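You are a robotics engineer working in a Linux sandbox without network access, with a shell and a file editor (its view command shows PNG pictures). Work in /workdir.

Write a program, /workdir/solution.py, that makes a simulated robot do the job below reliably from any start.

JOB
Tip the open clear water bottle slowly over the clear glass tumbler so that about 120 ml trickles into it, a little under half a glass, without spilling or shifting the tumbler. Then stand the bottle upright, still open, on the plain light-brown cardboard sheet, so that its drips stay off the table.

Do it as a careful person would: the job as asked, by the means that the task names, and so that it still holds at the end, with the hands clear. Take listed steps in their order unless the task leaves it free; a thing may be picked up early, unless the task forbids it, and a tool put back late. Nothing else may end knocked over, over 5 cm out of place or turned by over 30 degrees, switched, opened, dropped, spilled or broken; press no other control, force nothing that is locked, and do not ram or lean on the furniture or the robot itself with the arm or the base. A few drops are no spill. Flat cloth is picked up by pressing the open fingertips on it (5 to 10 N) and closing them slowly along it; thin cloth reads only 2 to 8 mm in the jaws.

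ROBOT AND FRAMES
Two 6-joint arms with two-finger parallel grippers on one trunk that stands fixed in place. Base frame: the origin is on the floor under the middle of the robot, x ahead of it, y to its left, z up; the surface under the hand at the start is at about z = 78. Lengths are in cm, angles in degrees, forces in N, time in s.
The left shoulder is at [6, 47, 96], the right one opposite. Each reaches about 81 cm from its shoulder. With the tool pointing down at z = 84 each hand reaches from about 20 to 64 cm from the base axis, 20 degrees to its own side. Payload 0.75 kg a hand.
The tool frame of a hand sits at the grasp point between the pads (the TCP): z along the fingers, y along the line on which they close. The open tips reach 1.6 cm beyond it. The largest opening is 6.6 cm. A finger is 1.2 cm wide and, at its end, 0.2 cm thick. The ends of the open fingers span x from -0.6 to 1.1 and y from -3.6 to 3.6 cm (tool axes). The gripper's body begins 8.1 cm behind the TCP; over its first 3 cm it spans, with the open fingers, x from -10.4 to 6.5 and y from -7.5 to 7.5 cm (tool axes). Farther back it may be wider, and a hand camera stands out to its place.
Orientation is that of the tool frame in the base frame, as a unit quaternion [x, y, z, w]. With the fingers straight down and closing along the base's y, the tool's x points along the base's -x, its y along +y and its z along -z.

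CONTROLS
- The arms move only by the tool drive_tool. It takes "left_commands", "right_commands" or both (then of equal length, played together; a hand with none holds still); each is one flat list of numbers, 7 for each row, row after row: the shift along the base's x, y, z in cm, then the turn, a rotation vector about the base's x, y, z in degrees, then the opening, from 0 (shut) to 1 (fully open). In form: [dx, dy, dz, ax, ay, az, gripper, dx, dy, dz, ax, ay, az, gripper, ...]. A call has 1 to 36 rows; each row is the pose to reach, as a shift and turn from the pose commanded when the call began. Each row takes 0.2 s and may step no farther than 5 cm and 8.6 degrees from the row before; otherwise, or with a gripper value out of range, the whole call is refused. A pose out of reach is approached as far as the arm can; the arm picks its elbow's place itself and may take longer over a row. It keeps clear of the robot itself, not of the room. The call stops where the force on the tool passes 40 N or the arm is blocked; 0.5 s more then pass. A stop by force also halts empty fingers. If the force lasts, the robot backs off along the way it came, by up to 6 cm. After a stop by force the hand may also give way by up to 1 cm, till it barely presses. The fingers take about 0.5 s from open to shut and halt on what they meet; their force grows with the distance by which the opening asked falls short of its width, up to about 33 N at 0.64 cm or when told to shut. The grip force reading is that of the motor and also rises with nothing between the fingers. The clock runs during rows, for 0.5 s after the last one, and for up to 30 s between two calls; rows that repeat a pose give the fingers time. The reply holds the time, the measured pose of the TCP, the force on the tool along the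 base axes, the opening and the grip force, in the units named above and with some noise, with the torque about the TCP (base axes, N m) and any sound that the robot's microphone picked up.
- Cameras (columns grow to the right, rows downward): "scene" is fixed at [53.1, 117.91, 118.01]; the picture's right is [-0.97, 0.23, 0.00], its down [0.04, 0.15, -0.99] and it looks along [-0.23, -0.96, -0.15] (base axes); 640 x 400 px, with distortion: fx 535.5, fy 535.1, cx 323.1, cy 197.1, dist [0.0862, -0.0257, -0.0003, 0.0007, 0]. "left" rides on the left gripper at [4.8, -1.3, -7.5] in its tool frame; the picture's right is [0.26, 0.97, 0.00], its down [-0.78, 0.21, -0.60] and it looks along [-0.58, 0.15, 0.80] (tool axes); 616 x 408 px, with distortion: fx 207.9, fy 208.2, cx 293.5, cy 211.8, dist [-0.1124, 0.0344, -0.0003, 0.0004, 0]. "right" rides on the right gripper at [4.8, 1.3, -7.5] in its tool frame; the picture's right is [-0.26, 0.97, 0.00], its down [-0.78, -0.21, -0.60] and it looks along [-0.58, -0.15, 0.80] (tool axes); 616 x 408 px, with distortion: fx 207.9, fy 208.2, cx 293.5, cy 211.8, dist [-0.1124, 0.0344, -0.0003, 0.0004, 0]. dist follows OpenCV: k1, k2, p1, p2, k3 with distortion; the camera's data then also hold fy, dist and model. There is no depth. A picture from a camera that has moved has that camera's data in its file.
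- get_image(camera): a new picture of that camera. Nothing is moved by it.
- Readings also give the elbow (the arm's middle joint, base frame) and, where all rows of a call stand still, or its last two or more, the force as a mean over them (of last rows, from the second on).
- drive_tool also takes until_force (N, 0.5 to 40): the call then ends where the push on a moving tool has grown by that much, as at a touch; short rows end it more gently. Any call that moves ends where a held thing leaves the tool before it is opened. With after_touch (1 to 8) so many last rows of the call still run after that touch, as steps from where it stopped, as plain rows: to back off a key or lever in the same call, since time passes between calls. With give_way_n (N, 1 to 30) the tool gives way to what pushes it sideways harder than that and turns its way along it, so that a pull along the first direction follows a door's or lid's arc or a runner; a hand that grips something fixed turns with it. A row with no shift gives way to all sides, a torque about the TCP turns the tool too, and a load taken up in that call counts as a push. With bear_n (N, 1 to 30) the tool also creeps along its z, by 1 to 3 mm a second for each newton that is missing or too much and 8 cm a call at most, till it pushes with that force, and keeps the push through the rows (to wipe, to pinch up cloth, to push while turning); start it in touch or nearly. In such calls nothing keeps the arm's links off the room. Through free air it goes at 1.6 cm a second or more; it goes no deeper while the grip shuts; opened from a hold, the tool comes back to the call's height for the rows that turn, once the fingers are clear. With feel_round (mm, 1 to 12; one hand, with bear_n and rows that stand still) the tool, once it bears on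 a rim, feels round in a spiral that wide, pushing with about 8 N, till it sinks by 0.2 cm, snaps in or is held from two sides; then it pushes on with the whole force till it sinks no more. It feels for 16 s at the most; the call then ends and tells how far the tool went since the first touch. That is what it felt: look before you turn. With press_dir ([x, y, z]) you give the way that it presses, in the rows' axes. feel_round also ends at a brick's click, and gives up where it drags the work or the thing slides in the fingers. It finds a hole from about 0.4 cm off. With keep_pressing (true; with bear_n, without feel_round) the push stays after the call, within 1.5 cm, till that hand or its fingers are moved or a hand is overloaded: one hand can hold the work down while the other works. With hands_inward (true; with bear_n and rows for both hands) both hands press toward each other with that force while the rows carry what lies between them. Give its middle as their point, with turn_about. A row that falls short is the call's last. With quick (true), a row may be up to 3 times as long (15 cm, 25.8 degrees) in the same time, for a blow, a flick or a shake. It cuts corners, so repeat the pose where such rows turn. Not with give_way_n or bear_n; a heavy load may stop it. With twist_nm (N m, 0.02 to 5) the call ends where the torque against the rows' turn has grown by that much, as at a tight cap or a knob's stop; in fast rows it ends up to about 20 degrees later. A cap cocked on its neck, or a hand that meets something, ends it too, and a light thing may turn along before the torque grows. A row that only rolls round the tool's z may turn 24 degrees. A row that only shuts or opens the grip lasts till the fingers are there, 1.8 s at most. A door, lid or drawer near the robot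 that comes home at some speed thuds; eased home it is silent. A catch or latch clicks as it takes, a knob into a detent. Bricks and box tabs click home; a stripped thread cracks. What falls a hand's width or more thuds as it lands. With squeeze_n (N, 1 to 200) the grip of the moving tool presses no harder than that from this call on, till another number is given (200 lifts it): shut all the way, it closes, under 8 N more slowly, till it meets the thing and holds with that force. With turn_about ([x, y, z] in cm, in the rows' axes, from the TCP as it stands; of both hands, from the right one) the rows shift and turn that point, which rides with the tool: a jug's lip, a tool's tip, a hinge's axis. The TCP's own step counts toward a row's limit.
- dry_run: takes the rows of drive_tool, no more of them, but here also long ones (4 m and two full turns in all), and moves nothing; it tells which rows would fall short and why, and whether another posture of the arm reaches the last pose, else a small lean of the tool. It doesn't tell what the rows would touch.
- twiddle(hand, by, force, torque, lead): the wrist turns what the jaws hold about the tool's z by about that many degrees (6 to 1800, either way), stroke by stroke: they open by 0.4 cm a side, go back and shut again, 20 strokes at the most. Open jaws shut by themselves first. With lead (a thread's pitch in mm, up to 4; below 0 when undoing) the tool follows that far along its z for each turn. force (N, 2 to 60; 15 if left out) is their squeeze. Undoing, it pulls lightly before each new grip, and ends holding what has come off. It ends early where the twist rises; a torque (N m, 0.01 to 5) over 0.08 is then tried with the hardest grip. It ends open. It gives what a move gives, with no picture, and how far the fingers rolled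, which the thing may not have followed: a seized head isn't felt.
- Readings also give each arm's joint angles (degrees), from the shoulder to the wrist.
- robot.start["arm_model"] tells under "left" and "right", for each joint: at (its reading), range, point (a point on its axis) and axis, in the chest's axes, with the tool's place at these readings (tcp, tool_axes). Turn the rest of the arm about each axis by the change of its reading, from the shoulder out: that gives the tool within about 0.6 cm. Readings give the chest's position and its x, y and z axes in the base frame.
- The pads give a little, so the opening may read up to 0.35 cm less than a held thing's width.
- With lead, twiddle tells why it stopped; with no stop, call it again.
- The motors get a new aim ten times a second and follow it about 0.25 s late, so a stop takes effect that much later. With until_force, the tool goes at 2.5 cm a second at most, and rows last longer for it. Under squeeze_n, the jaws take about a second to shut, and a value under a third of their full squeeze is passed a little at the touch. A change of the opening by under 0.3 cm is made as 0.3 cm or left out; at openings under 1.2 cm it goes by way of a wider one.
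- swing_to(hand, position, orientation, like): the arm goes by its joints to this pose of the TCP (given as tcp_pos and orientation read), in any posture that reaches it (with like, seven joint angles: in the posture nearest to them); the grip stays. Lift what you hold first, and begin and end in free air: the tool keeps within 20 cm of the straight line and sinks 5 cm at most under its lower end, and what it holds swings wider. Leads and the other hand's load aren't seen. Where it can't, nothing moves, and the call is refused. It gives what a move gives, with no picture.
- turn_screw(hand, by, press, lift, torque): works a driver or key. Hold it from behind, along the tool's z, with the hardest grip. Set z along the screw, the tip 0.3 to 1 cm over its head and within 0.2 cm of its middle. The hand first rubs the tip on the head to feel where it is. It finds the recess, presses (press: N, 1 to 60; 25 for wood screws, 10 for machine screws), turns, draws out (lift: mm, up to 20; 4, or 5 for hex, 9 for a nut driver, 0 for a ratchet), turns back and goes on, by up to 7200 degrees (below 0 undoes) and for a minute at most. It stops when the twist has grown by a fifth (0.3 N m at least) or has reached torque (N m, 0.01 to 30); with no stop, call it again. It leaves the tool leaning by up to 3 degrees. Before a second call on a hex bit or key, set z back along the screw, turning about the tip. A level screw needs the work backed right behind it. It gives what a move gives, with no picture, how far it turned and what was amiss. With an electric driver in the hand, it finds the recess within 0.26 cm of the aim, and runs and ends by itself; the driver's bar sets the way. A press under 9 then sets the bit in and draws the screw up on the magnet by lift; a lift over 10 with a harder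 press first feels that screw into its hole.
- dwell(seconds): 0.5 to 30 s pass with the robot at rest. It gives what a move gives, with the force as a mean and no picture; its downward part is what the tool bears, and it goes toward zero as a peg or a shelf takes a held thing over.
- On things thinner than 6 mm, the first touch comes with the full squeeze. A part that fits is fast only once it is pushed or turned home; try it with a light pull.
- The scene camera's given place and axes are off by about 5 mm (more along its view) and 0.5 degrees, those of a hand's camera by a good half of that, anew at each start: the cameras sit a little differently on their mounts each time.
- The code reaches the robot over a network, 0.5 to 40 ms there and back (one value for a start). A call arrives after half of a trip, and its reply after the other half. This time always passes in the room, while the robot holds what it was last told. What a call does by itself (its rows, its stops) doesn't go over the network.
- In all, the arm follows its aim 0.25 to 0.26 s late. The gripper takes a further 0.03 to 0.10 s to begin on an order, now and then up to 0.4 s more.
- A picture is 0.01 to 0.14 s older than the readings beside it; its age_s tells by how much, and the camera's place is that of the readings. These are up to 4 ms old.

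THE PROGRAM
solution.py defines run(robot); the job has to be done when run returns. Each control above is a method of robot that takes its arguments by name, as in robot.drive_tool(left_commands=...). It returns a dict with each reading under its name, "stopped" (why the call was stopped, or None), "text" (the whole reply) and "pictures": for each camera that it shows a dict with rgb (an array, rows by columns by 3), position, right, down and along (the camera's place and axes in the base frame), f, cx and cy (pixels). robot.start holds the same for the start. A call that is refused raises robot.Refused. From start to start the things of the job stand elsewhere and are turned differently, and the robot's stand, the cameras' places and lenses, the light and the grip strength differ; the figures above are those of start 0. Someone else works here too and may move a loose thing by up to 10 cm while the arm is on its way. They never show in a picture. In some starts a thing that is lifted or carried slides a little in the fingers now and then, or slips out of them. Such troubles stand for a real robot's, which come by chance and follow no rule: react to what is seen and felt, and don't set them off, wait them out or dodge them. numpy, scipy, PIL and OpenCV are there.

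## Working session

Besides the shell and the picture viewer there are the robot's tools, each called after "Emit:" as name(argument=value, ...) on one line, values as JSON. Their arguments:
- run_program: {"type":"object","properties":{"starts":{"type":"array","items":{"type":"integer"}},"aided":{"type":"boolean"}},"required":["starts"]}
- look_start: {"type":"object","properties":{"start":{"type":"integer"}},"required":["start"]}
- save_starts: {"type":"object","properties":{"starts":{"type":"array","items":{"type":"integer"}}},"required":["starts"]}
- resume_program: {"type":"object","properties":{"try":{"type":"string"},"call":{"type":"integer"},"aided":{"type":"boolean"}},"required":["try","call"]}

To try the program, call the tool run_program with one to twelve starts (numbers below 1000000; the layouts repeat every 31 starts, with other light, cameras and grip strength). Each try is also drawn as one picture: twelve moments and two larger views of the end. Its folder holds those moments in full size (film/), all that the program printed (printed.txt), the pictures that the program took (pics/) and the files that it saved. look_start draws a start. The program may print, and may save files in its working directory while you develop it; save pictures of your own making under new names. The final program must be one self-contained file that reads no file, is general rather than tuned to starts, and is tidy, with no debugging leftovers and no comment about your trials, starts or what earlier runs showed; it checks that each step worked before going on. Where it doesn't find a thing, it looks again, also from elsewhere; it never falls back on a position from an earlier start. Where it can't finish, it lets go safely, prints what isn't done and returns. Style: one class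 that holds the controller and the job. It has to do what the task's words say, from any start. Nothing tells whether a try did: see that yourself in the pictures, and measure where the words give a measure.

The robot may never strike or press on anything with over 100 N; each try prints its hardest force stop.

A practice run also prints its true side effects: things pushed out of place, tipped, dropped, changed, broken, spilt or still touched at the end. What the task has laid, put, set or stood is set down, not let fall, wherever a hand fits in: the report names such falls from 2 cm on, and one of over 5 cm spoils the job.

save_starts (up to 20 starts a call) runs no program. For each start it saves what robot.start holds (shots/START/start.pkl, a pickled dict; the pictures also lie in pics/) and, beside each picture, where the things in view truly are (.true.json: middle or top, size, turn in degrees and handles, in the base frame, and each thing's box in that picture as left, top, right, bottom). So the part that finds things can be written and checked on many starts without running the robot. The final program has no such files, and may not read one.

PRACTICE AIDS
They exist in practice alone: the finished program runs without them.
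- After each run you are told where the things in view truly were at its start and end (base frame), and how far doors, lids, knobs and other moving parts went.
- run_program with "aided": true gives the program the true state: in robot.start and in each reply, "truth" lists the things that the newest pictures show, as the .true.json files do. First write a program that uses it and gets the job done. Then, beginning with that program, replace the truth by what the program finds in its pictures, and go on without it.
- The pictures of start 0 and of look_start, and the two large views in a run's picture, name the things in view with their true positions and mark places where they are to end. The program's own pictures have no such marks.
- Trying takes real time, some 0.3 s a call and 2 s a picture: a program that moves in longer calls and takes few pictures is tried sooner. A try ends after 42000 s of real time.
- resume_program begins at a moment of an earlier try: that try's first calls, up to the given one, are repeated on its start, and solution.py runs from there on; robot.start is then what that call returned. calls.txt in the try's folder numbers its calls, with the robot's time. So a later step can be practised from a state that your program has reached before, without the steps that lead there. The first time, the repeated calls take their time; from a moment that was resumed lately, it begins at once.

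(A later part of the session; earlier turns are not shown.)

View /workdir/view/a.png

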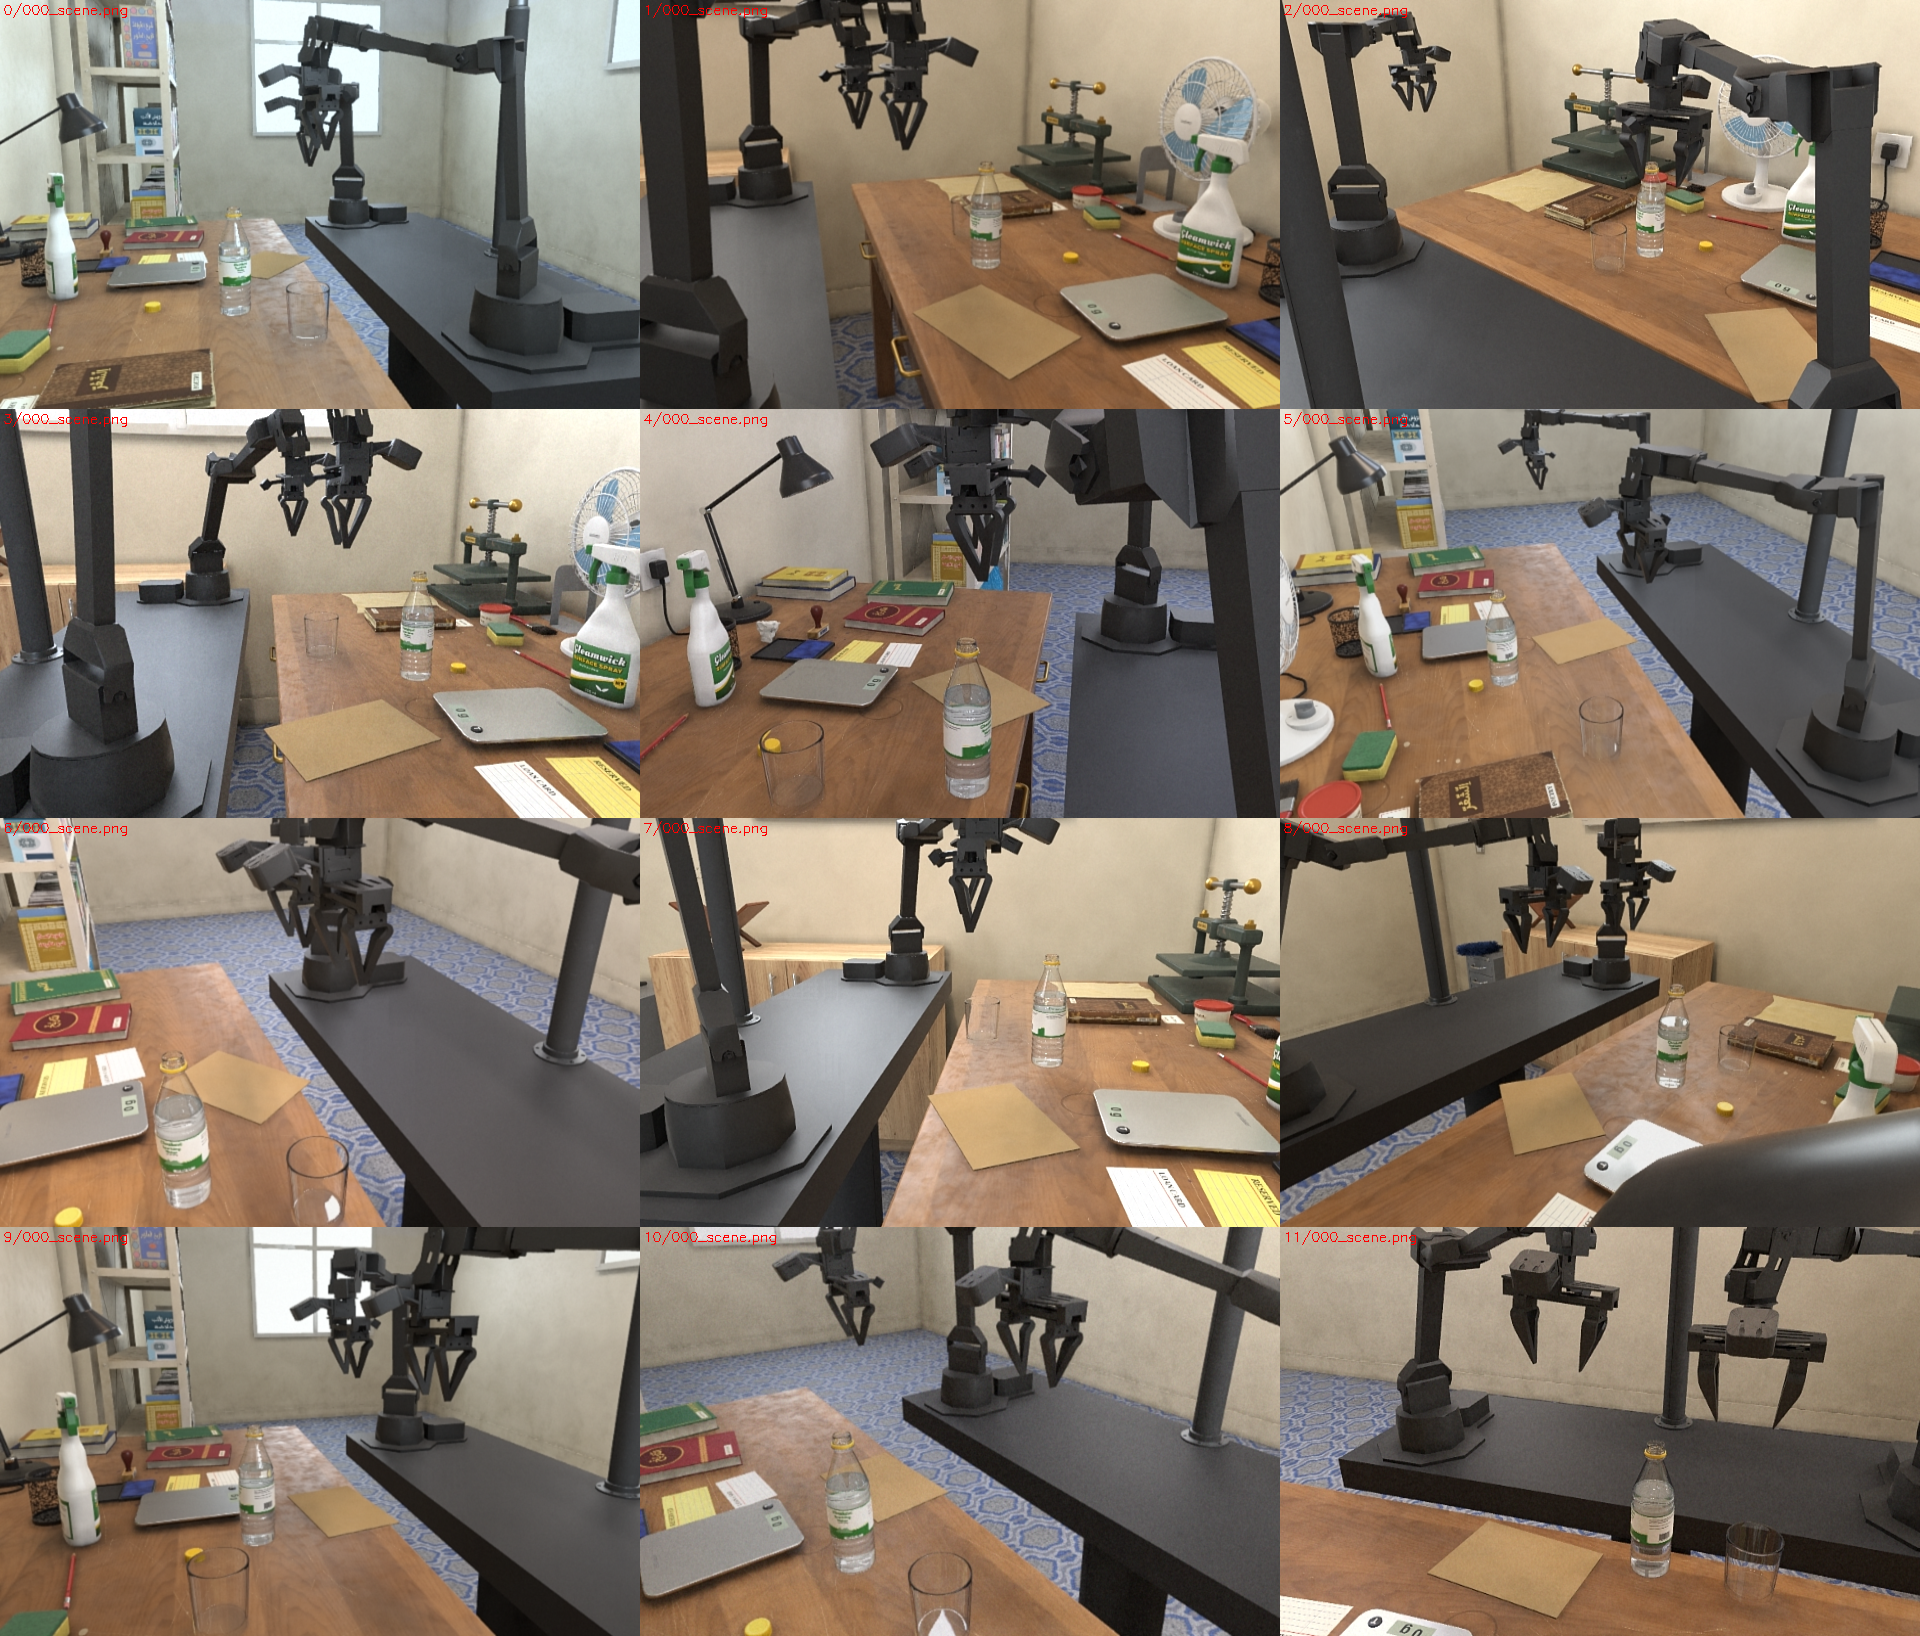

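View /workdir/view/b.png

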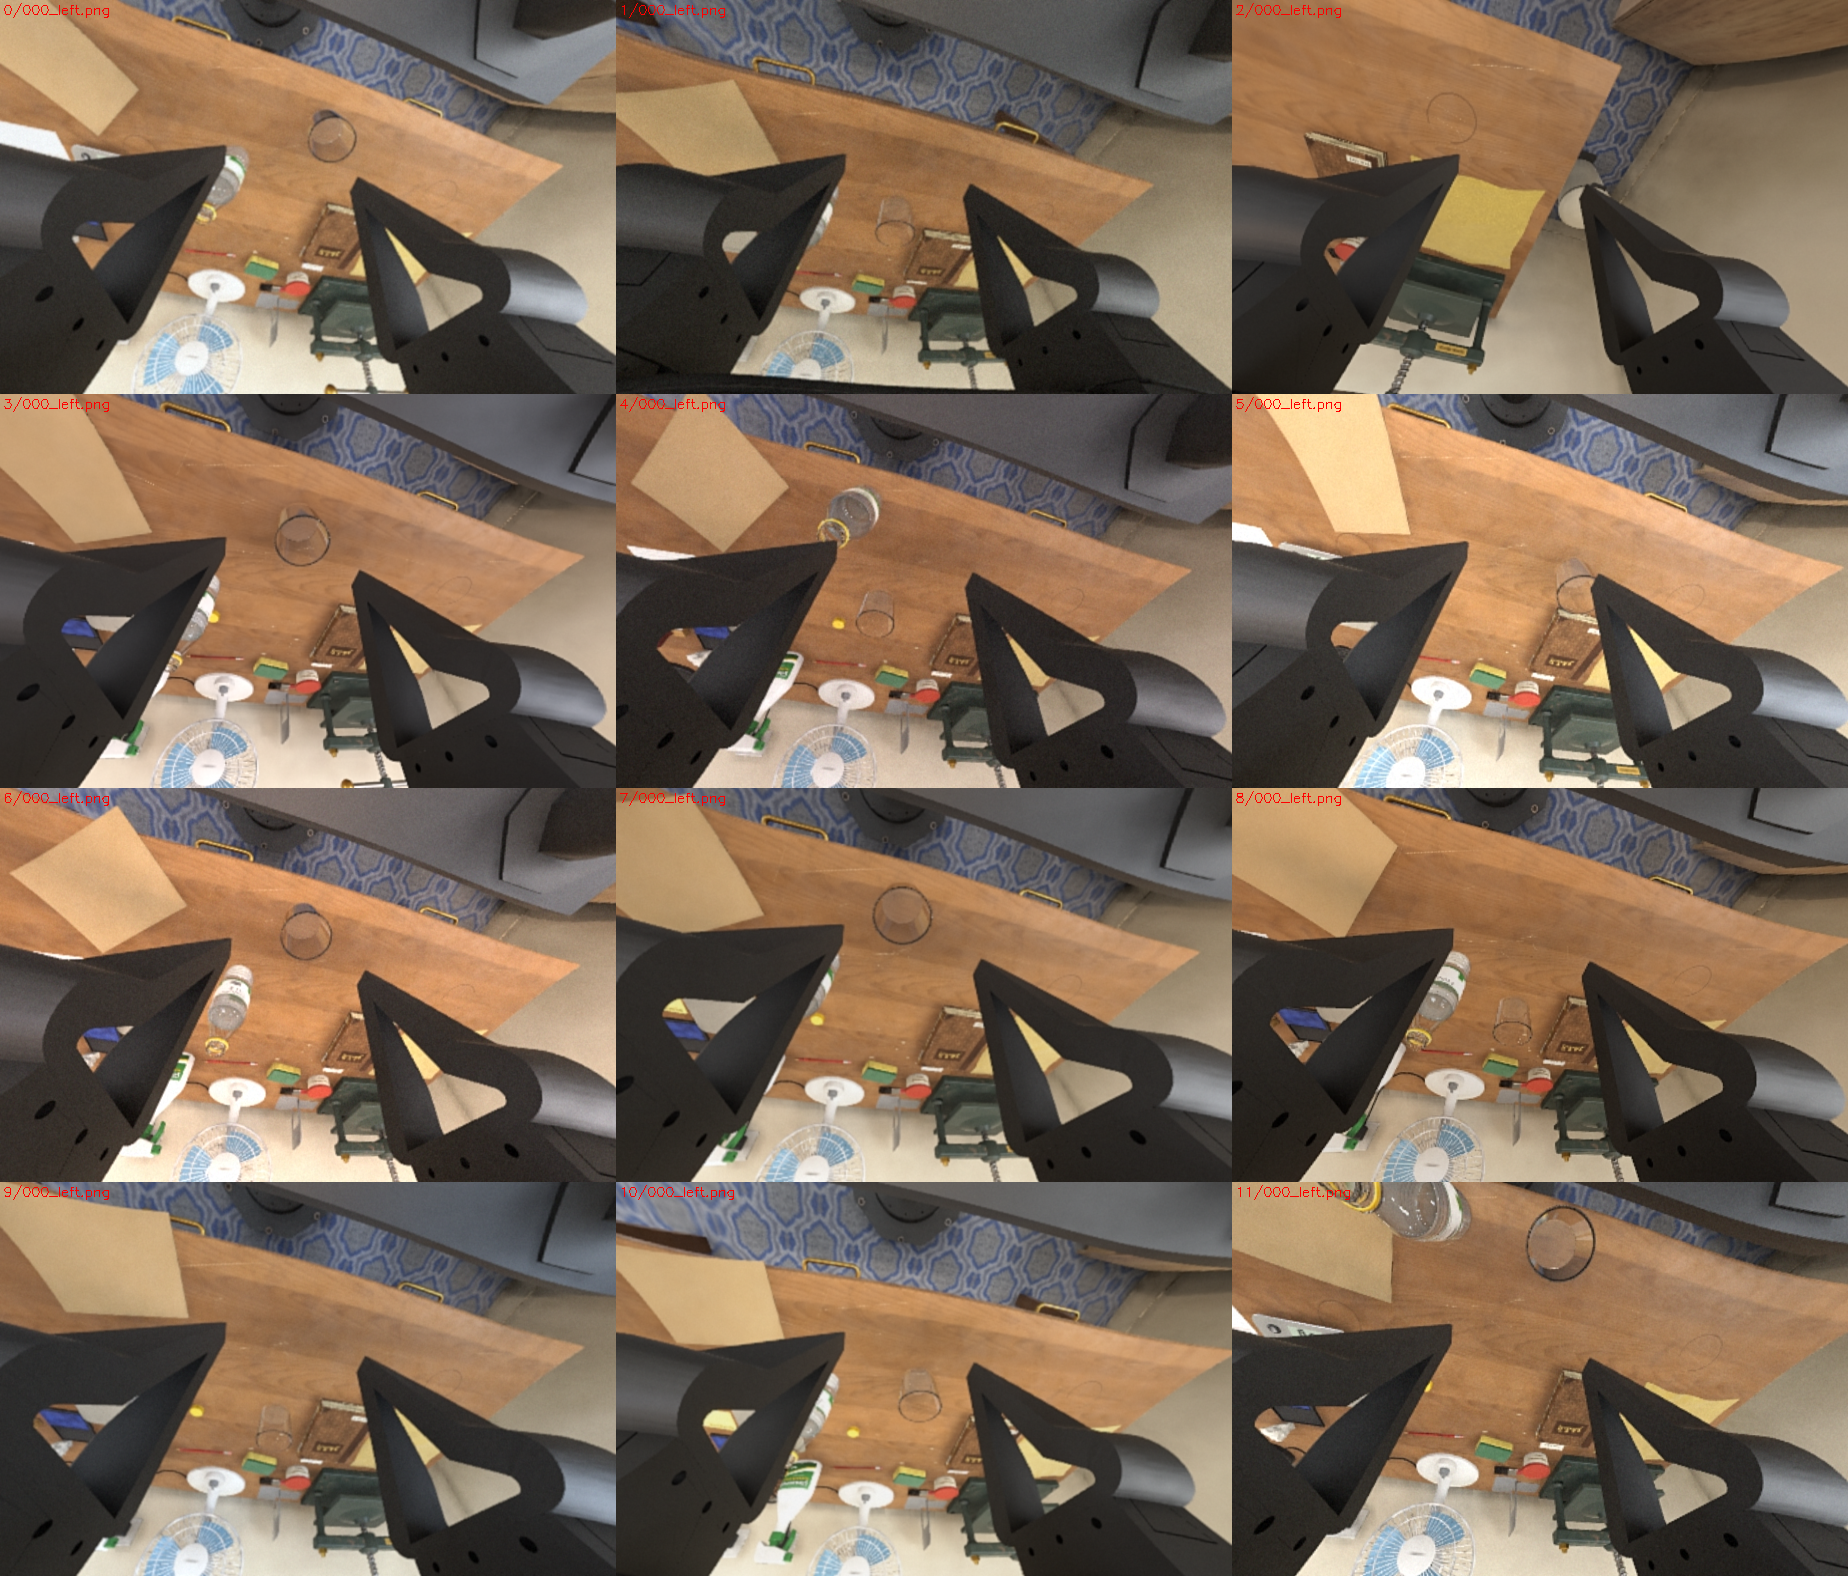

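```bash
cd /workdir; cat > crop.py <<'E'
import cv2,json,numpy as np
ims=[]
for s in [4,6,7,3,11,10,9,1,15,17,20,28,30,12]:
    im=cv2.imread(f'shots/{s}/pics/000_scene.png')
    t=[t for t in json.load(open(f'shots/{s}/pics/000_scene.true.json'))['things'] if t['name']=='water bottle'][0]
    l,tp,r,b=t['box']; h=b-tp; cx=(l+r)/2; cy=(tp+b)/2
    k=700/(h*1.1)
    M=np.array([[k,0,135-k*cx],[0,k,350-k*cy]])
    c=cv2.warpAffine(im,M,(270,700),flags=cv2.INTER_CUBIC); cv2.putText(c,str(s),(3,20),0,0.7,(0,0,255),2); ims.append(c)
cv2.imwrite('view/a.png',np.vstack([np.hstack(ims[:7]),np.hstack(ims[7:])]))
E
python3 crop.py
```

```text
(no output)
```

View /workdir/view/a.png

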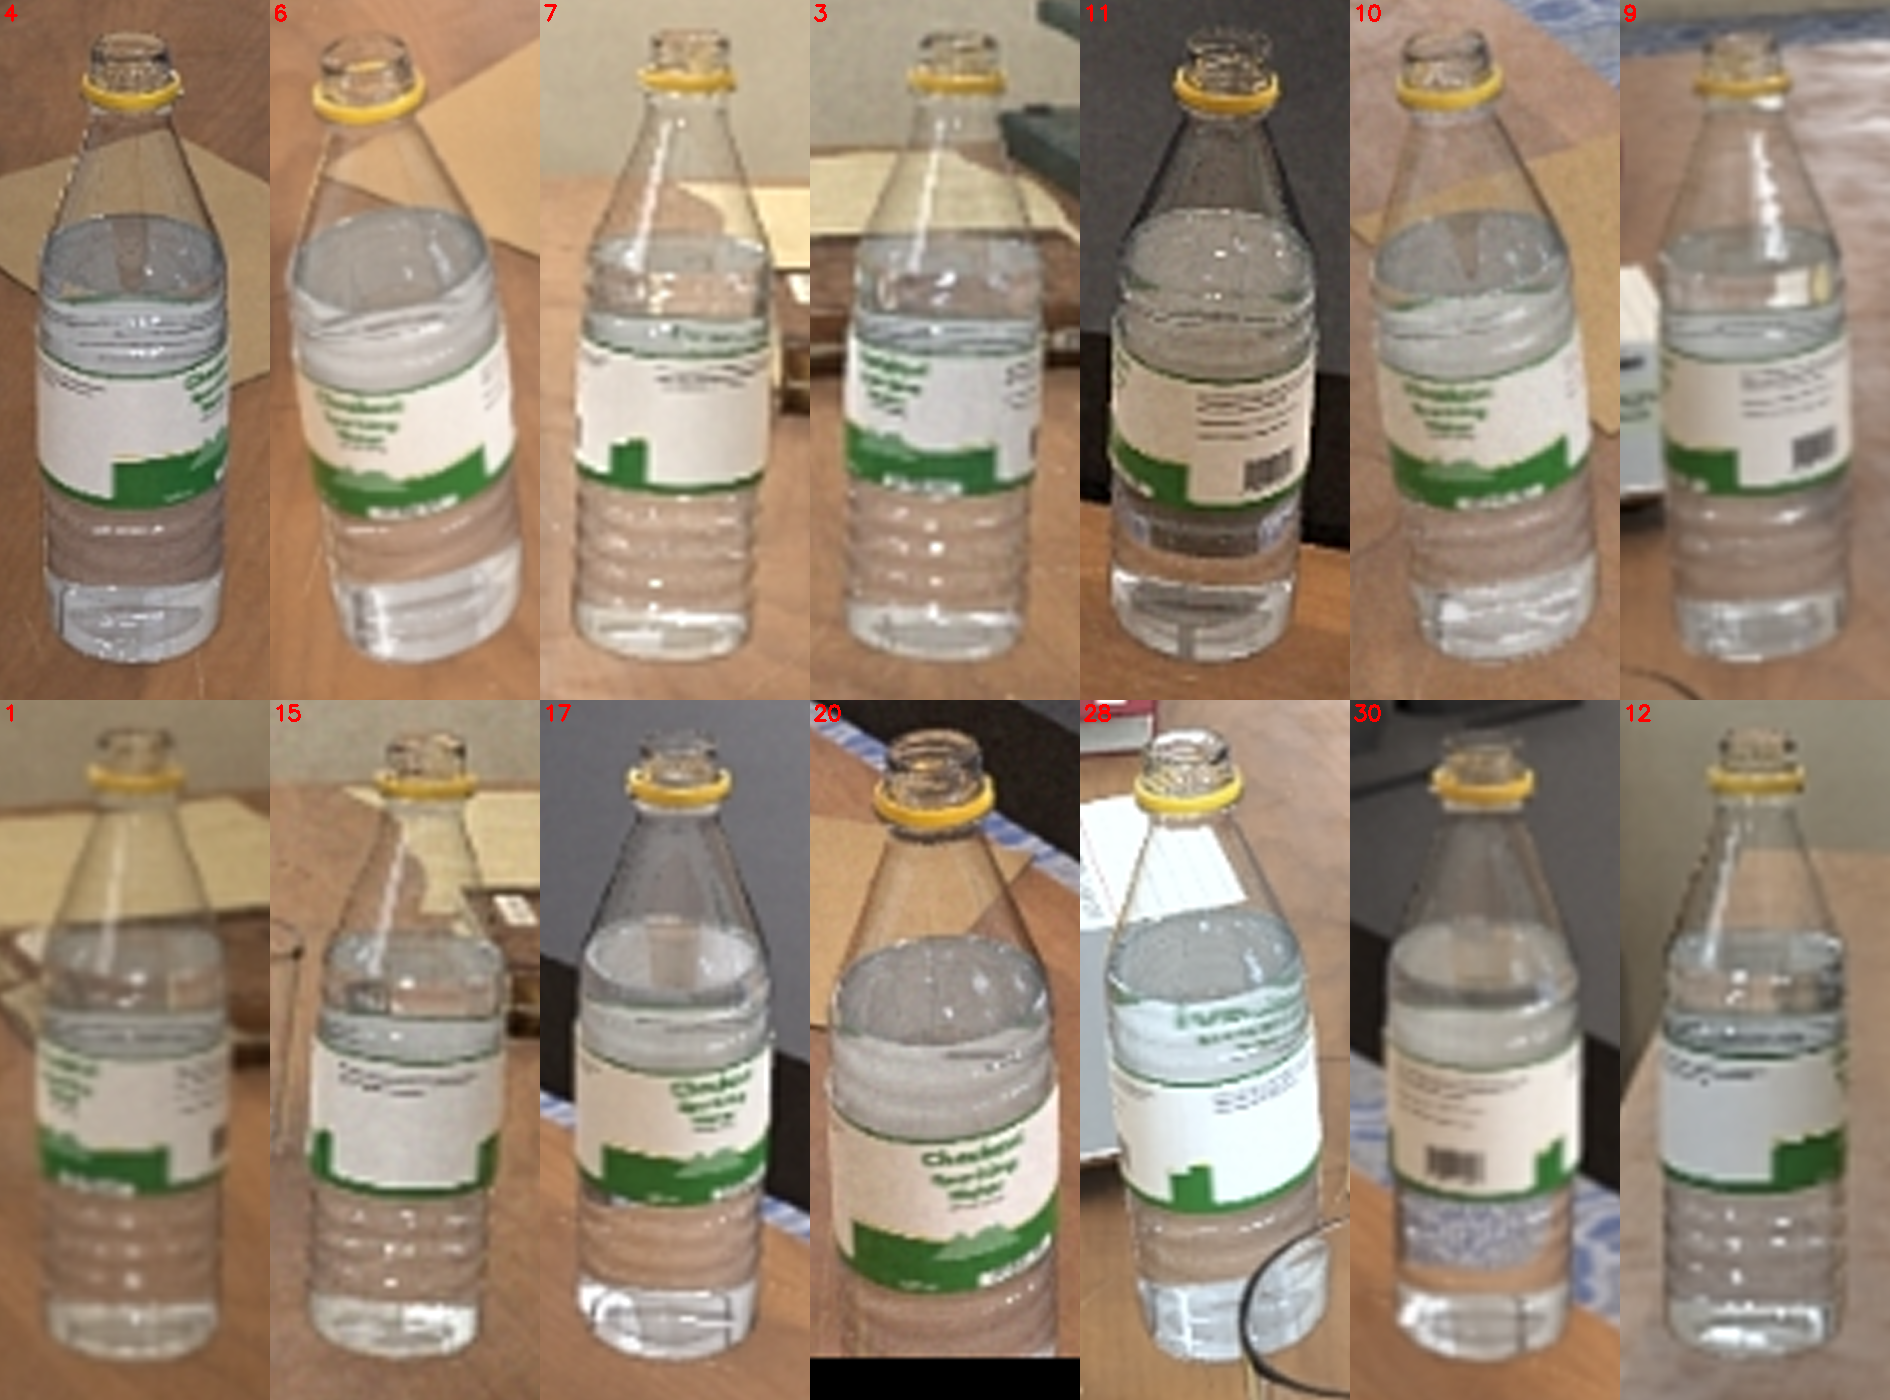

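```bash
cd /workdir; cat > common.py <<'E'
import pickle,json,numpy as np,cv2
from scipy.spatial.transform import Rotation as Rot
def load(s):
    d=pickle.load(open(f'/workdir/shots/{s}/start.pkl','rb'))
    tr={c:{t['name']:t for t in json.load(open(f'/workdir/shots/{s}/pics/000_{c}.true.json'))['things']} for c in ['scene','left','right']}
    return d,tr
def project(p,P,dR=None,dt=0):
    R=np.array([p['right'],p['down'],p['along']])
    if dR is not None: R=R@dR.T
    q=(np.asarray(P,float)-np.array(p['position'])-dt)@R.T
    x=q[...,0]/q[...,2]; y=q[...,1]/q[...,2]; r2=x*x+y*y
    k1,k2,p1,p2,k3=p['dist']; k=1+k1*r2+k2*r2*r2+k3*r2**3
    xd=x*k+2*p1*x*y+p2*(r2+2*x*x); yd=y*k+p1*(r2+2*y*y)+2*p2*x*y
    return np.stack([p['f']*xd+p['cx'],p['fy']*yd+p['cy']],-1)
def circle(c,r,z,n=48):
    a=np.linspace(0,2*np.pi,n,endpoint=False)
    return np.stack([c[0]+r*np.cos(a),c[1]+r*np.sin(a),np.full(n,z)],-1)
def rect(t):
    a=np.radians(t['yaw']); u=np.array([np.cos(a),np.sin(a),0]); v=np.array([-np.sin(a),np.cos(a),0]); c=np.array(t['centre'])+[0,0,.1]
    C=[c+i*11.5*u+j*7.9*v for i,j in [(1,1),(1,-1),(-1,-1),(-1,1)]]
    return np.vstack([np.linspace(C[i],C[(i+1)%4],10) for i in range(4)])
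E
cat > ov.py <<'E'
from common import *
ims=[]
for s in [0,4,6,11,7,24]:
    d,tr=load(s); row=[]
    for c in ['scene','left','right']:
        p=d['pictures'][c]; im=p['rgb'][:,:,::-1].copy(); T=tr['scene']
        b=T['water bottle']['centre']; t=T['tumbler']['centre']
        for P in [circle(b,3.2,78),circle(b,1.6,97.4),circle(t,3.9,87.2),circle(t,3.4,78),rect(T['packing board'])]:
            cv2.polylines(im,[np.int32(project(p,P)*16)],True,(255,0,0),1,cv2.LINE_AA,4)
        for n in ['water bottle','tumbler','packing board']:
            if 'box' in tr[c].get(n,{}): l,tp,r,bb=tr[c][n]['box']; cv2.rectangle(im,(l,tp),(r,bb),(255,0,255),1)
        row.append(im[:300,:616] if c!='scene' else im[100:400,:616])
    ims.append(np.hstack(row))
cv2.imwrite('view/a.png',np.vstack(ims[:4]))
for s in range(0,40,4):
    d,tr=load(s); print(s,[(c,d['pictures'][c]['f'],d['pictures'][c]['cx'],d['pictures'][c]['cy'],d['pictures'][c]['rgb'].shape[:2],d['pictures'][c]['dist'][:2].tolist()) for c in ['scene','left','right']])
    for h in ['left','right']:
        R=Rot.from_quat(d[h+'_orientation']).as_matrix(); p=d['pictures'][h]
        print('   ',h,np.round(R.T@(p['position']-d[h+'_tcp_pos']),2),np.round(R.T@p['along'],3),np.round(R.T@p['right'],3))
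E
python3 ov.py
```

```text
0 [('scene', 535.5, 323.1, 197.1, (400, 640), [0.0862, -0.0257]), ('left', 207.9, 293.5, 211.8, (408, 616), [-0.1124, 0.0344]), ('right', 207.9, 293.5, 211.8, (408, 616), [-0.1124, 0.0344])]
    left [ 4.77 -1.21 -7.44] [-0.577  0.153  0.802] [ 0.256  0.967 -0.001]
    right [ 4.75  1.28 -7.44] [-0.576 -0.154  0.803] [-0.258  0.966  0.001]
4 [('scene', 533.0, 323.1, 197.1, (400, 640), [0.0862, -0.0257]), ('left', 207.9, 293.5, 211.8, (408, 616), [-0.1124, 0.0344]), ('right', 207.9, 293.5, 211.8, (408, 616), [-0.1124, 0.0344])]
    left [ 4.89 -1.26 -7.42] [-0.577  0.153  0.803] [ 0.256  0.967 -0.   ]
    right [ 4.84  1.33 -7.41] [-0.576 -0.153  0.803] [-0.258  0.966 -0.001]
8 [('scene', 409.1, 323.1, 197.1, (400, 640), [0.0862, -0.0257]), ('left', 207.9, 293.5, 211.8, (408, 616), [-0.1124, 0.0344]), ('right', 207.9, 293.5, 211.8, (408, 616), [-0.1124, 0.0344])]
    left [ 4.91 -1.27 -7.39] [-0.577  0.154  0.802] [ 0.256  0.967 -0.001]
    right [ 4.85  1.34 -7.41] [-0.577 -0.152  0.803] [-0.255  0.967 -0.   ]
12 [('scene', 441.6, 323.1, 197.1, (400, 640), [0.0862, -0.0257]), ('left', 207.9, 293.5, 211.8, (408, 616), [-0.1124, 0.0344]), ('right', 207.9, 293.5, 211.8, (408, 616), [-0.1124, 0.0344])]
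    left [ 4.79 -1.37 -7.42] [-0.578  0.153  0.802] [ 0.255  0.967 -0.001]
    right [ 4.83  1.21 -7.42] [-0.577 -0.152  0.802] [-0.257  0.967 -0.002]
16 [('scene', 387.3, 323.1, 197.1, (400, 640), [0.0862, -0.0257]), ('left', 207.9, 293.5, 211.8, (408, 616), [-0.1124, 0.0344]), ('right', 207.9, 293.5, 211.8, (408, 616), [-0.1124, 0.0344])]
    left [ 4.74 -1.34 -7.42] [-0.575  0.154  0.803] [ 0.256  0.967 -0.001]
    right [ 4.8   1.19 -7.4 ] [-0.576 -0.154  0.803] [-0.257  0.966  0.001]
20 [('scene', 535.5, 323.1, 197.1, (400, 640), [0.0862, -0.0257]), ('left', 207.9, 293.5, 211.8, (408, 616), [-0.1124, 0.0344]), ('right', 207.9, 293.5, 211.8, (408, 616), [-0.1124, 0.0344])]
    left [ 4.92 -1.22 -7.43] [-0.575  0.155  0.803] [ 0.258  0.966 -0.002]
    right [ 4.83  1.35 -7.43] [-0.576 -0.152  0.803] [-0.255  0.967  0.001]
24 [('scene', 402.0, 323.1, 197.1, (400, 640), [0.0862, -0.0257]), ('left', 207.9, 293.5, 211.8, (408, 616), [-0.1124, 0.0344]), ('right', 207.9, 293.5, 211.8, (408, 616), [-0.1124, 0.0344])]
    left [ 4.92 -1.34 -7.4 ] [-0.578  0.153  0.802] [ 0.254  0.967 -0.002]
    right [ 4.89  1.3  -7.43] [-0.577 -0.153  0.802] [-0.258  0.966 -0.001]
28 [('scene', 514.8, 323.1, 197.1, (400, 640), [0.0862, -0.0257]), ('left', 207.9, 293.5, 211.8, (408, 616), [-0.1124, 0.0344]), ('right', 207.9, 293.5, 211.8, (408, 616), [-0.1124, 0.0344])]
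    left [ 4.85 -1.2  -7.41] [-0.575  0.153  0.804] [ 0.257  0.967 -0.   ]
    right [ 4.81  1.35 -7.43] [-0.575 -0.154  0.803] [-0.257  0.967  0.001]
32 [('scene', 535.5, 323.1, 197.1, (400, 640), [0.0862, -0.0257]), ('left', 207.9, 293.5, 211.8, (408, 616), [-0.1124, 0.0344]), ('right', 207.9, 293.5, 211.8, (408, 616), [-0.1124, 0.0344])]
    left [ 4.72 -1.3  -7.39] [-0.578  0.153  0.802] [0.257 0.967 0.   ]
    right [ 4.8   1.22 -7.4 ] [-0.578 -0.155  0.801] [-0.257  0.966  0.002]
36 [('scene', 407.0, 323.1, 197.1, (400, 640), [0.0862, -0.0257]), ('left', 207.9, 293.5, 211.8, (408, 616), [-0.1124, 0.0344]), ('right', 207.9, 293.5, 211.8, (408, 616), [-0.1124, 0.0344])]
    left [ 4.78 -1.24 -7.43] [-0.578  0.152  0.802] [0.255 0.967 0.001]
    right [ 4.74  1.26 -7.45] [-0.576 -0.153  0.803] [-0.256  0.967  0.   ]
```

View /workdir/view/a.png

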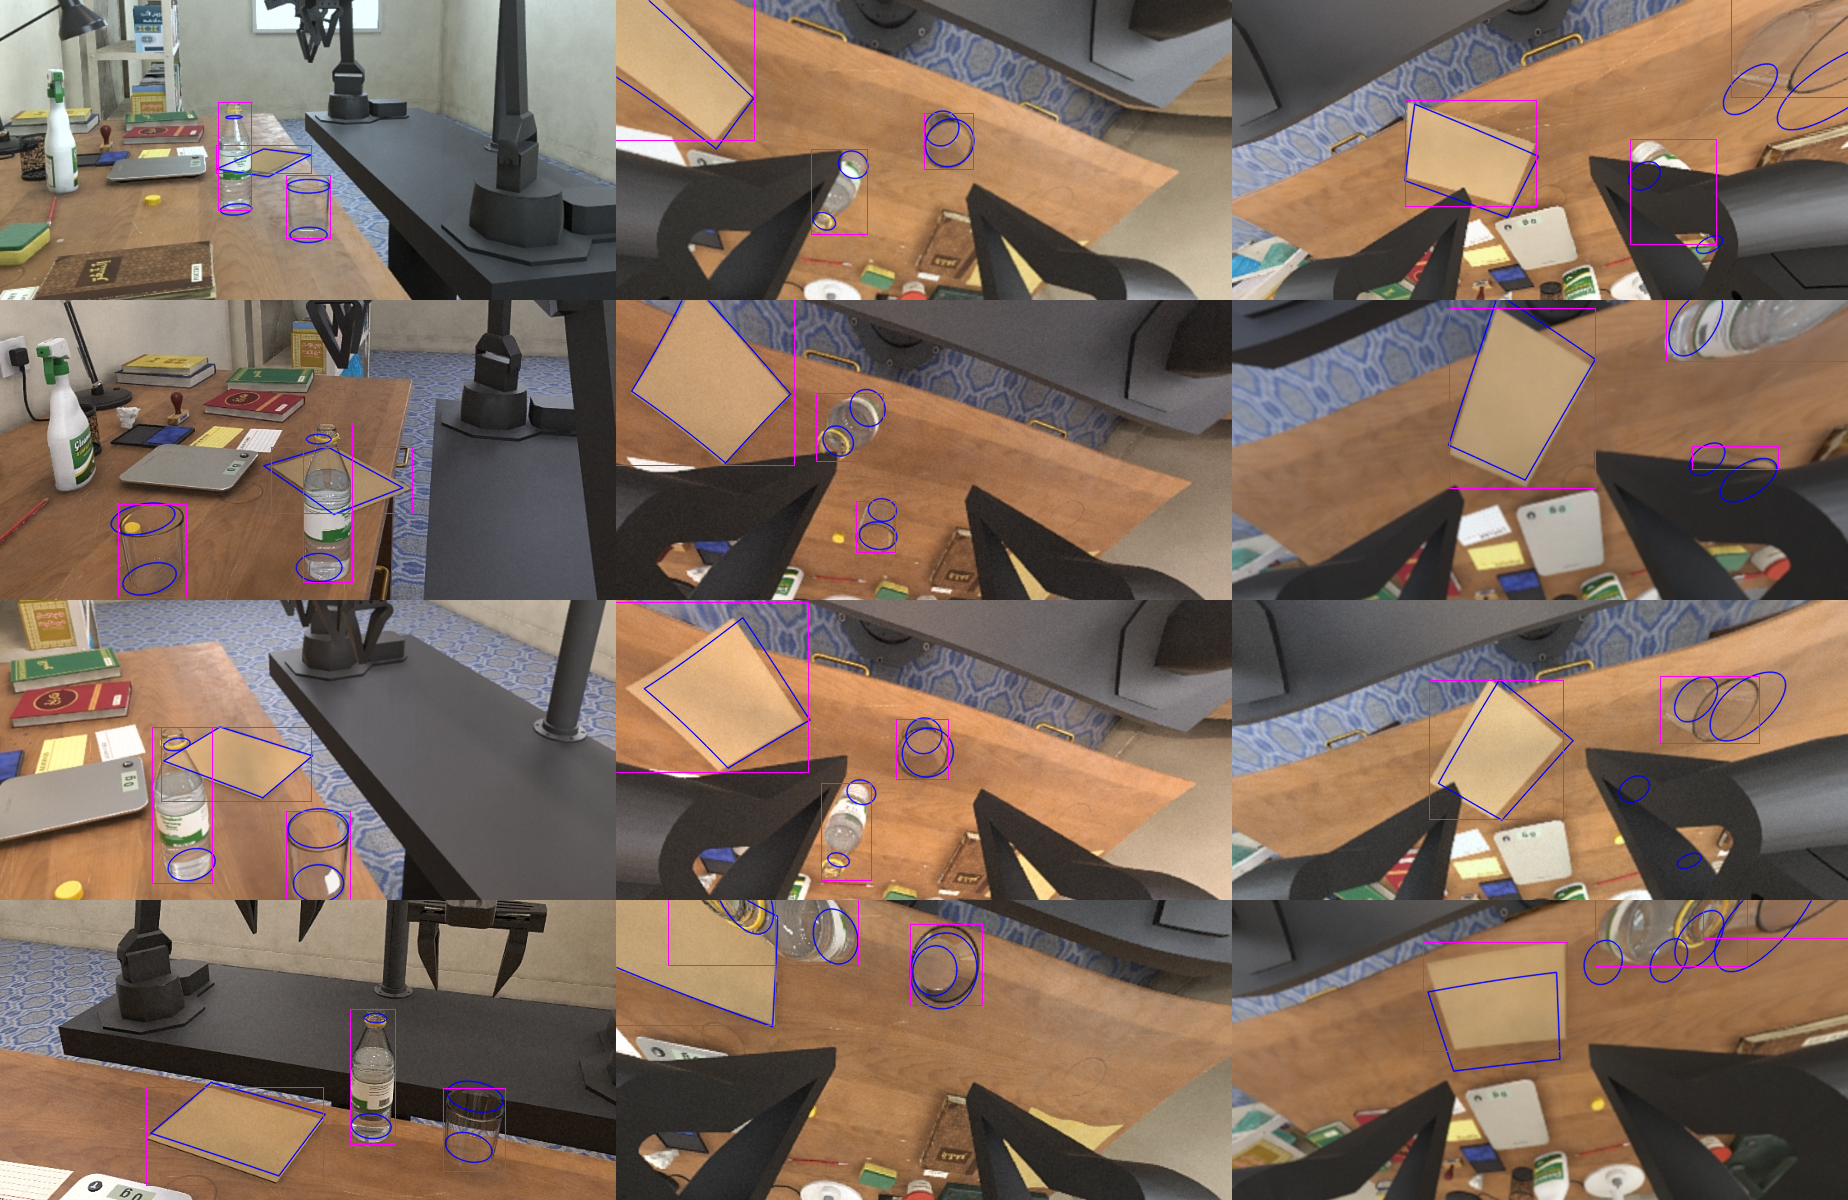

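```bash
cd /workdir; cat > reach.py <<'E'
from common import *
for s in range(31):
    d,tr=load(s); T=tr['scene']
    b=np.array(T['water bottle']['centre'][:2]); t=np.array(T['tumbler']['centre'][:2]); c=np.array(T['packing board']['centre'][:2])
    a=np.radians(T['packing board']['yaw']); u=np.array([np.cos(a),np.sin(a)]); v=np.array([-u[1],u[0]])
    L=np.array([6,47]);R=np.array([6,-47]); n=np.linalg.norm
    near=min(n(c+i*u+j*v-L) for i in np.linspace(-6.5,6.5,9) for j in np.linspace(-2.9,2.9,5))
    def clr(S):
        e=(b-S)/n(b-S); w=t-b; return f"{w@e:5.0f} {e[0]*w[1]-e[1]*w[0]:4.0f}"
    print(f"{s:2d} R: bottle {n(b-R):.0f} tumb {n(t-R):.0f} sheet {n(c-R):.0f} [{clr(R)}] | L: bottle {n(b-L):.0f} tumb {n(t-L):.0f} sheet {n(c-L):.0f} near {near:.0f} [{clr(L)}]  b-t {n(b-t):.0f} b-c {n(b-c):.0f}")
E
python3 reach.py
```

```text
 0 R: bottle 70 tumb 79 sheet 38 [    6   19] | L: bottle 55 tumb 35 sheet 77 near 71 [  -20    4]  b-t 20 b-c 35
 1 R: bottle 64 tumb 77 sheet 44 [   13   10] | L: bottle 65 tumb 56 sheet 80 near 73 [  -11   12]  b-t 16 b-c 24
 2 R: bottle 73 tumb 68 sheet 36 [   -5   11] | L: bottle 60 tumb 50 sheet 81 near 76 [  -11   -5]  b-t 12 b-c 40
 3 R: bottle 62 tumb 63 sheet 35 [   -3   23] | L: bottle 72 tumb 49 sheet 81 near 78 [  -23   -3]  b-t 23 b-c 28
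 4 R: bottle 55 tumb 73 sheet 36 [   16  -17] | L: bottle 51 tumb 60 sheet 78 near 71 [    5   23]  b-t 23 b-c 28
 5 R: bottle 68 tumb 84 sheet 43 [   10   31] | L: bottle 70 tumb 41 sheet 68 near 64 [  -31   12]  b-t 33 b-c 26
 6 R: bottle 67 tumb 68 sheet 40 [   -2   18] | L: bottle 59 tumb 41 sheet 73 near 66 [  -18   -4]  b-t 18 b-c 28
 7 R: bottle 59 tumb 62 sheet 36 [   -0   19] | L: bottle 64 tumb 46 sheet 81 near 74 [  -18   -3]  b-t 19 b-c 26
 8 R: bottle 71 tumb 87 sheet 44 [   16    2] | L: bottle 58 tumb 58 sheet 68 near 61 [   -3   16]  b-t 17 b-c 27
 9 R: bottle 59 tumb 81 sheet 39 [   21   13] | L: bottle 72 tumb 63 sheet 71 near 64 [  -13   21]  b-t 25 b-c 21
10 R: bottle 58 tumb 70 sheet 36 [    9   18] | L: bottle 74 tumb 57 sheet 84 near 77 [  -18   10]  b-t 20 b-c 24
11 R: bottle 55 tumb 70 sheet 40 [   14    5] | L: bottle 46 tumb 34 sheet 67 near 60 [  -14    7]  b-t 15 b-c 21
12 R: bottle 63 tumb 79 sheet 48 [   14  -18] | L: bottle 52 tumb 67 sheet 73 near 67 [   13   19]  b-t 23 b-c 24
13 R: bottle 73 tumb 65 sheet 37 [   -9   10] | L: bottle 53 tumb 44 sheet 77 near 71 [   -9  -10]  b-t 14 b-c 40
14 R: bottle 66 tumb 64 sheet 44 [   -4   19] | L: bottle 63 tumb 45 sheet 67 near 62 [  -18   -6]  b-t 19 b-c 22
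15 R: bottle 57 tumb 69 sheet 37 [   10   16] | L: bottle 62 tumb 45 sheet 76 near 69 [  -18    6]  b-t 19 b-c 22
16 R: bottle 72 tumb 80 sheet 40 [    8    9] | L: bottle 64 tumb 56 sheet 80 near 73 [   -9    8]  b-t 12 b-c 35
17 R: bottle 53 tumb 75 sheet 35 [   21  -13] | L: bottle 50 tumb 53 sheet 75 near 71 [   -3   24]  b-t 25 b-c 26
18 R: bottle 59 tumb 74 sheet 38 [   14    9] | L: bottle 67 tumb 58 sheet 78 near 71 [  -10   13]  b-t 17 b-c 22
19 R: bottle 67 tumb 76 sheet 45 [    8   15] | L: bottle 55 tumb 40 sheet 63 near 60 [  -16    5]  b-t 17 b-c 22
20 R: bottle 61 tumb 58 sheet 32 [   -4   12] | L: bottle 57 tumb 47 sheet 81 near 74 [  -11   -7]  b-t 13 b-c 33
21 R: bottle 63 tumb 74 sheet 43 [   10  -11] | L: bottle 49 tumb 56 sheet 80 near 73 [    6   14]  b-t 15 b-c 33
22 R: bottle 67 tumb 61 sheet 38 [   -8   15] | L: bottle 61 tumb 48 sheet 74 near 68 [  -15   -9]  b-t 17 b-c 30
23 R: bottle 70 tumb 77 sheet 49 [    0   33] | L: bottle 75 tumb 43 sheet 70 near 63 [  -32    6]  b-t 33 b-c 21
24 R: bottle 66 tumb 72 sheet 45 [    5  -16] | L: bottle 44 tumb 58 sheet 68 near 65 [   13   11]  b-t 17 b-c 27
25 R: bottle 64 tumb 65 sheet 46 [   -4   25] | L: bottle 63 tumb 39 sheet 64 near 57 [  -25   -6]  b-t 26 b-c 19
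26 R: bottle 64 tumb 81 sheet 44 [   17    1] | L: bottle 47 tumb 41 sheet 78 near 71 [   -8   14]  b-t 17 b-c 33
27 R: bottle 53 tumb 70 sheet 31 [   16    9] | L: bottle 71 tumb 63 sheet 85 near 78 [  -10   15]  b-t 18 b-c 24
28 R: bottle 64 tumb 71 sheet 44 [    6   12] | L: bottle 72 tumb 61 sheet 75 near 69 [  -11    6]  b-t 13 b-c 21
29 R: bottle 63 tumb 80 sheet 43 [   17   -4] | L: bottle 45 tumb 44 sheet 75 near 68 [   -5   16]  b-t 17 b-c 31
30 R: bottle 50 tumb 76 sheet 35 [   25   -7] | L: bottle 54 tumb 50 sheet 81 near 74 [  -10   24]  b-t 26 b-c 27
```

```bash
cd /workdir; cat > explib.py <<'E'
import numpy as np, pickle, time, os
from scipy.spatial.transform import Rotation as Rot
UP=np.array([0,0,1.])
SH={'left':np.array([6,47,96.]),'right':np.array([6,-47,96.])}
def frame(az,pitch):
    a,p=np.radians([az,pitch])
    z=np.array([np.cos(p)*np.cos(a),np.cos(p)*np.sin(a),-np.sin(p)]); y=np.array([-np.sin(a),np.cos(a),0])
    return np.stack([np.cross(y,z),y,z],1)
def azim(v): return np.degrees(np.arctan2(v[1],v[0]))
def hvec(a): return np.array([np.cos(np.radians(a)),np.sin(np.radians(a)),0])
def rv(v): return Rot.from_rotvec(np.radians(v)).as_matrix()
class Arms:
    def __init__(s,robot):
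        s.r=robot; s.last=robot.start; s.grip={'left':1.,'right':1.}; s.log=[]; s.truth={}
        s.note(robot.start)
    def note(s,rep):
        s.last=rep if 'left_tcp_pos' in rep else s.last
        t=rep.get('truth')
        if t:
            for th in (t['things'] if isinstance(t,dict) else t): s.truth[th['name']]=th
        s.log.append(rep); return rep
    def pose(s,h): return np.array(s.last[h+'_tcp_pos']),Rot.from_quat(s.last[h+'_orientation']).as_matrix()
    def show(s,h,tag='',tgt=None):
        p,R=s.pose(h); l=s.last
        e='' if tgt is None else f"err {np.round(p-tgt[0],2)} {np.round(np.degrees(Rot.from_matrix(R@tgt[1].T).as_rotvec()),1)}"
        print(f"[{len(s.log)-1}] {tag} t={l['time_s']} {h} {p} {e} q={l[h+'_joint angles']} F={l[h+'_wrist_force']} gap={l[h+'_finger_gap']} gf={l[h+'_gripper_force']} stop={l['stopped']}")
    def rows(s,h,path,**kw):
        for i in range(0,len(path),36):
            p0,R0=s.pose(h) if i==0 else path[i-1]
            rows=[]
            for p,R in path[i:i+36]: rows+= list(p-p0)+list(np.degrees(Rot.from_matrix(R@R0.T).as_rotvec()))+[s.grip[h]]
            s.note(s.r.drive_tool(**{h+'_commands':[float(x) for x in rows]},**kw))
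    def go(s,h,p,R,step=3,turn=6,hold=0,tag='',**kw):
        p0,R0=s.pose(h); p=np.array(p,float); w=Rot.from_matrix(R@R0.T).as_rotvec()
        n=int(max(1,np.ceil(np.linalg.norm(p-p0)/step),np.ceil(np.degrees(np.linalg.norm(w))/turn)))
        path=[(p0+(p-p0)*k/n,Rot.from_rotvec(w*k/n).as_matrix()@R0) for k in range(1,n+1)]
        s.rows(h,path+[path[-1]]*hold,**kw); s.show(h,tag,(p,R))
    def pic(s,c):
        rep=s.note(s.r.get_image(camera=c)); return rep['pictures'][c]
    def save(s): pickle.dump(s.log,open('log.pkl','wb'))
E
cat > exp1.py <<'E'
def run(robot):
    A=Arms(robot)
    print(os.getcwd(), os.listdir('.'), robot.start.get('truth'))
    try: job(A)
    finally: A.save()
def job(A):
    b=np.array(A.truth['water bottle']['centre']); t=np.array(A.truth['tumbler']['centre']); c=np.array(A.truth['packing board']['centre'])
    h='right'; o='left'
    az=azim(t-SH[o]); A.go(o,np.r_[(t-12*hvec(az))[:2],108],frame(az,75),tag='obs up')
    print(A.last['text']); print(A.last.keys(), A.last['pictures'].keys())
    A.go(o,np.r_[(t-14*hvec(az))[:2],88],frame(az,75),tag='obs')
    A.pic(o)
    az=azim(b-SH[h]); R=frame(az,15); g=np.r_[b[:2],87.5]
    A.go(h,np.r_[(g-14*hvec(az))[:2],106],R,tag='pre up')
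    A.go(h,g-14*hvec(az),R,tag='pre'); A.pic(h)
    for d in [8,8,5.5,5.5,5.5]:
        A.go(h,g-d*hvec(az),R,tag=f'pre{d}',step=1.5); A.pic(h)
    print(A.last['text']); print(A.last.get('truth'))
    for dy in [.1,.2,.3,.4,.5,.4,.3,.2,.1,0,-.1,-.2]:
        p,R0=A.pose(h)
        A.rows(h,[(p+R0[:,1]*(.1 if dy>locals().get('prev',0) else -.1),R0)]); prev=dy
        print(dy,np.round(R.T@(A.pose(h)[0]-(g-5.5*hvec(az))),2),A.last[h+'_joint angles'])
    A.pic('scene')
E
cat explib.py exp1.py > solution.py
```

```text
(no output)
```

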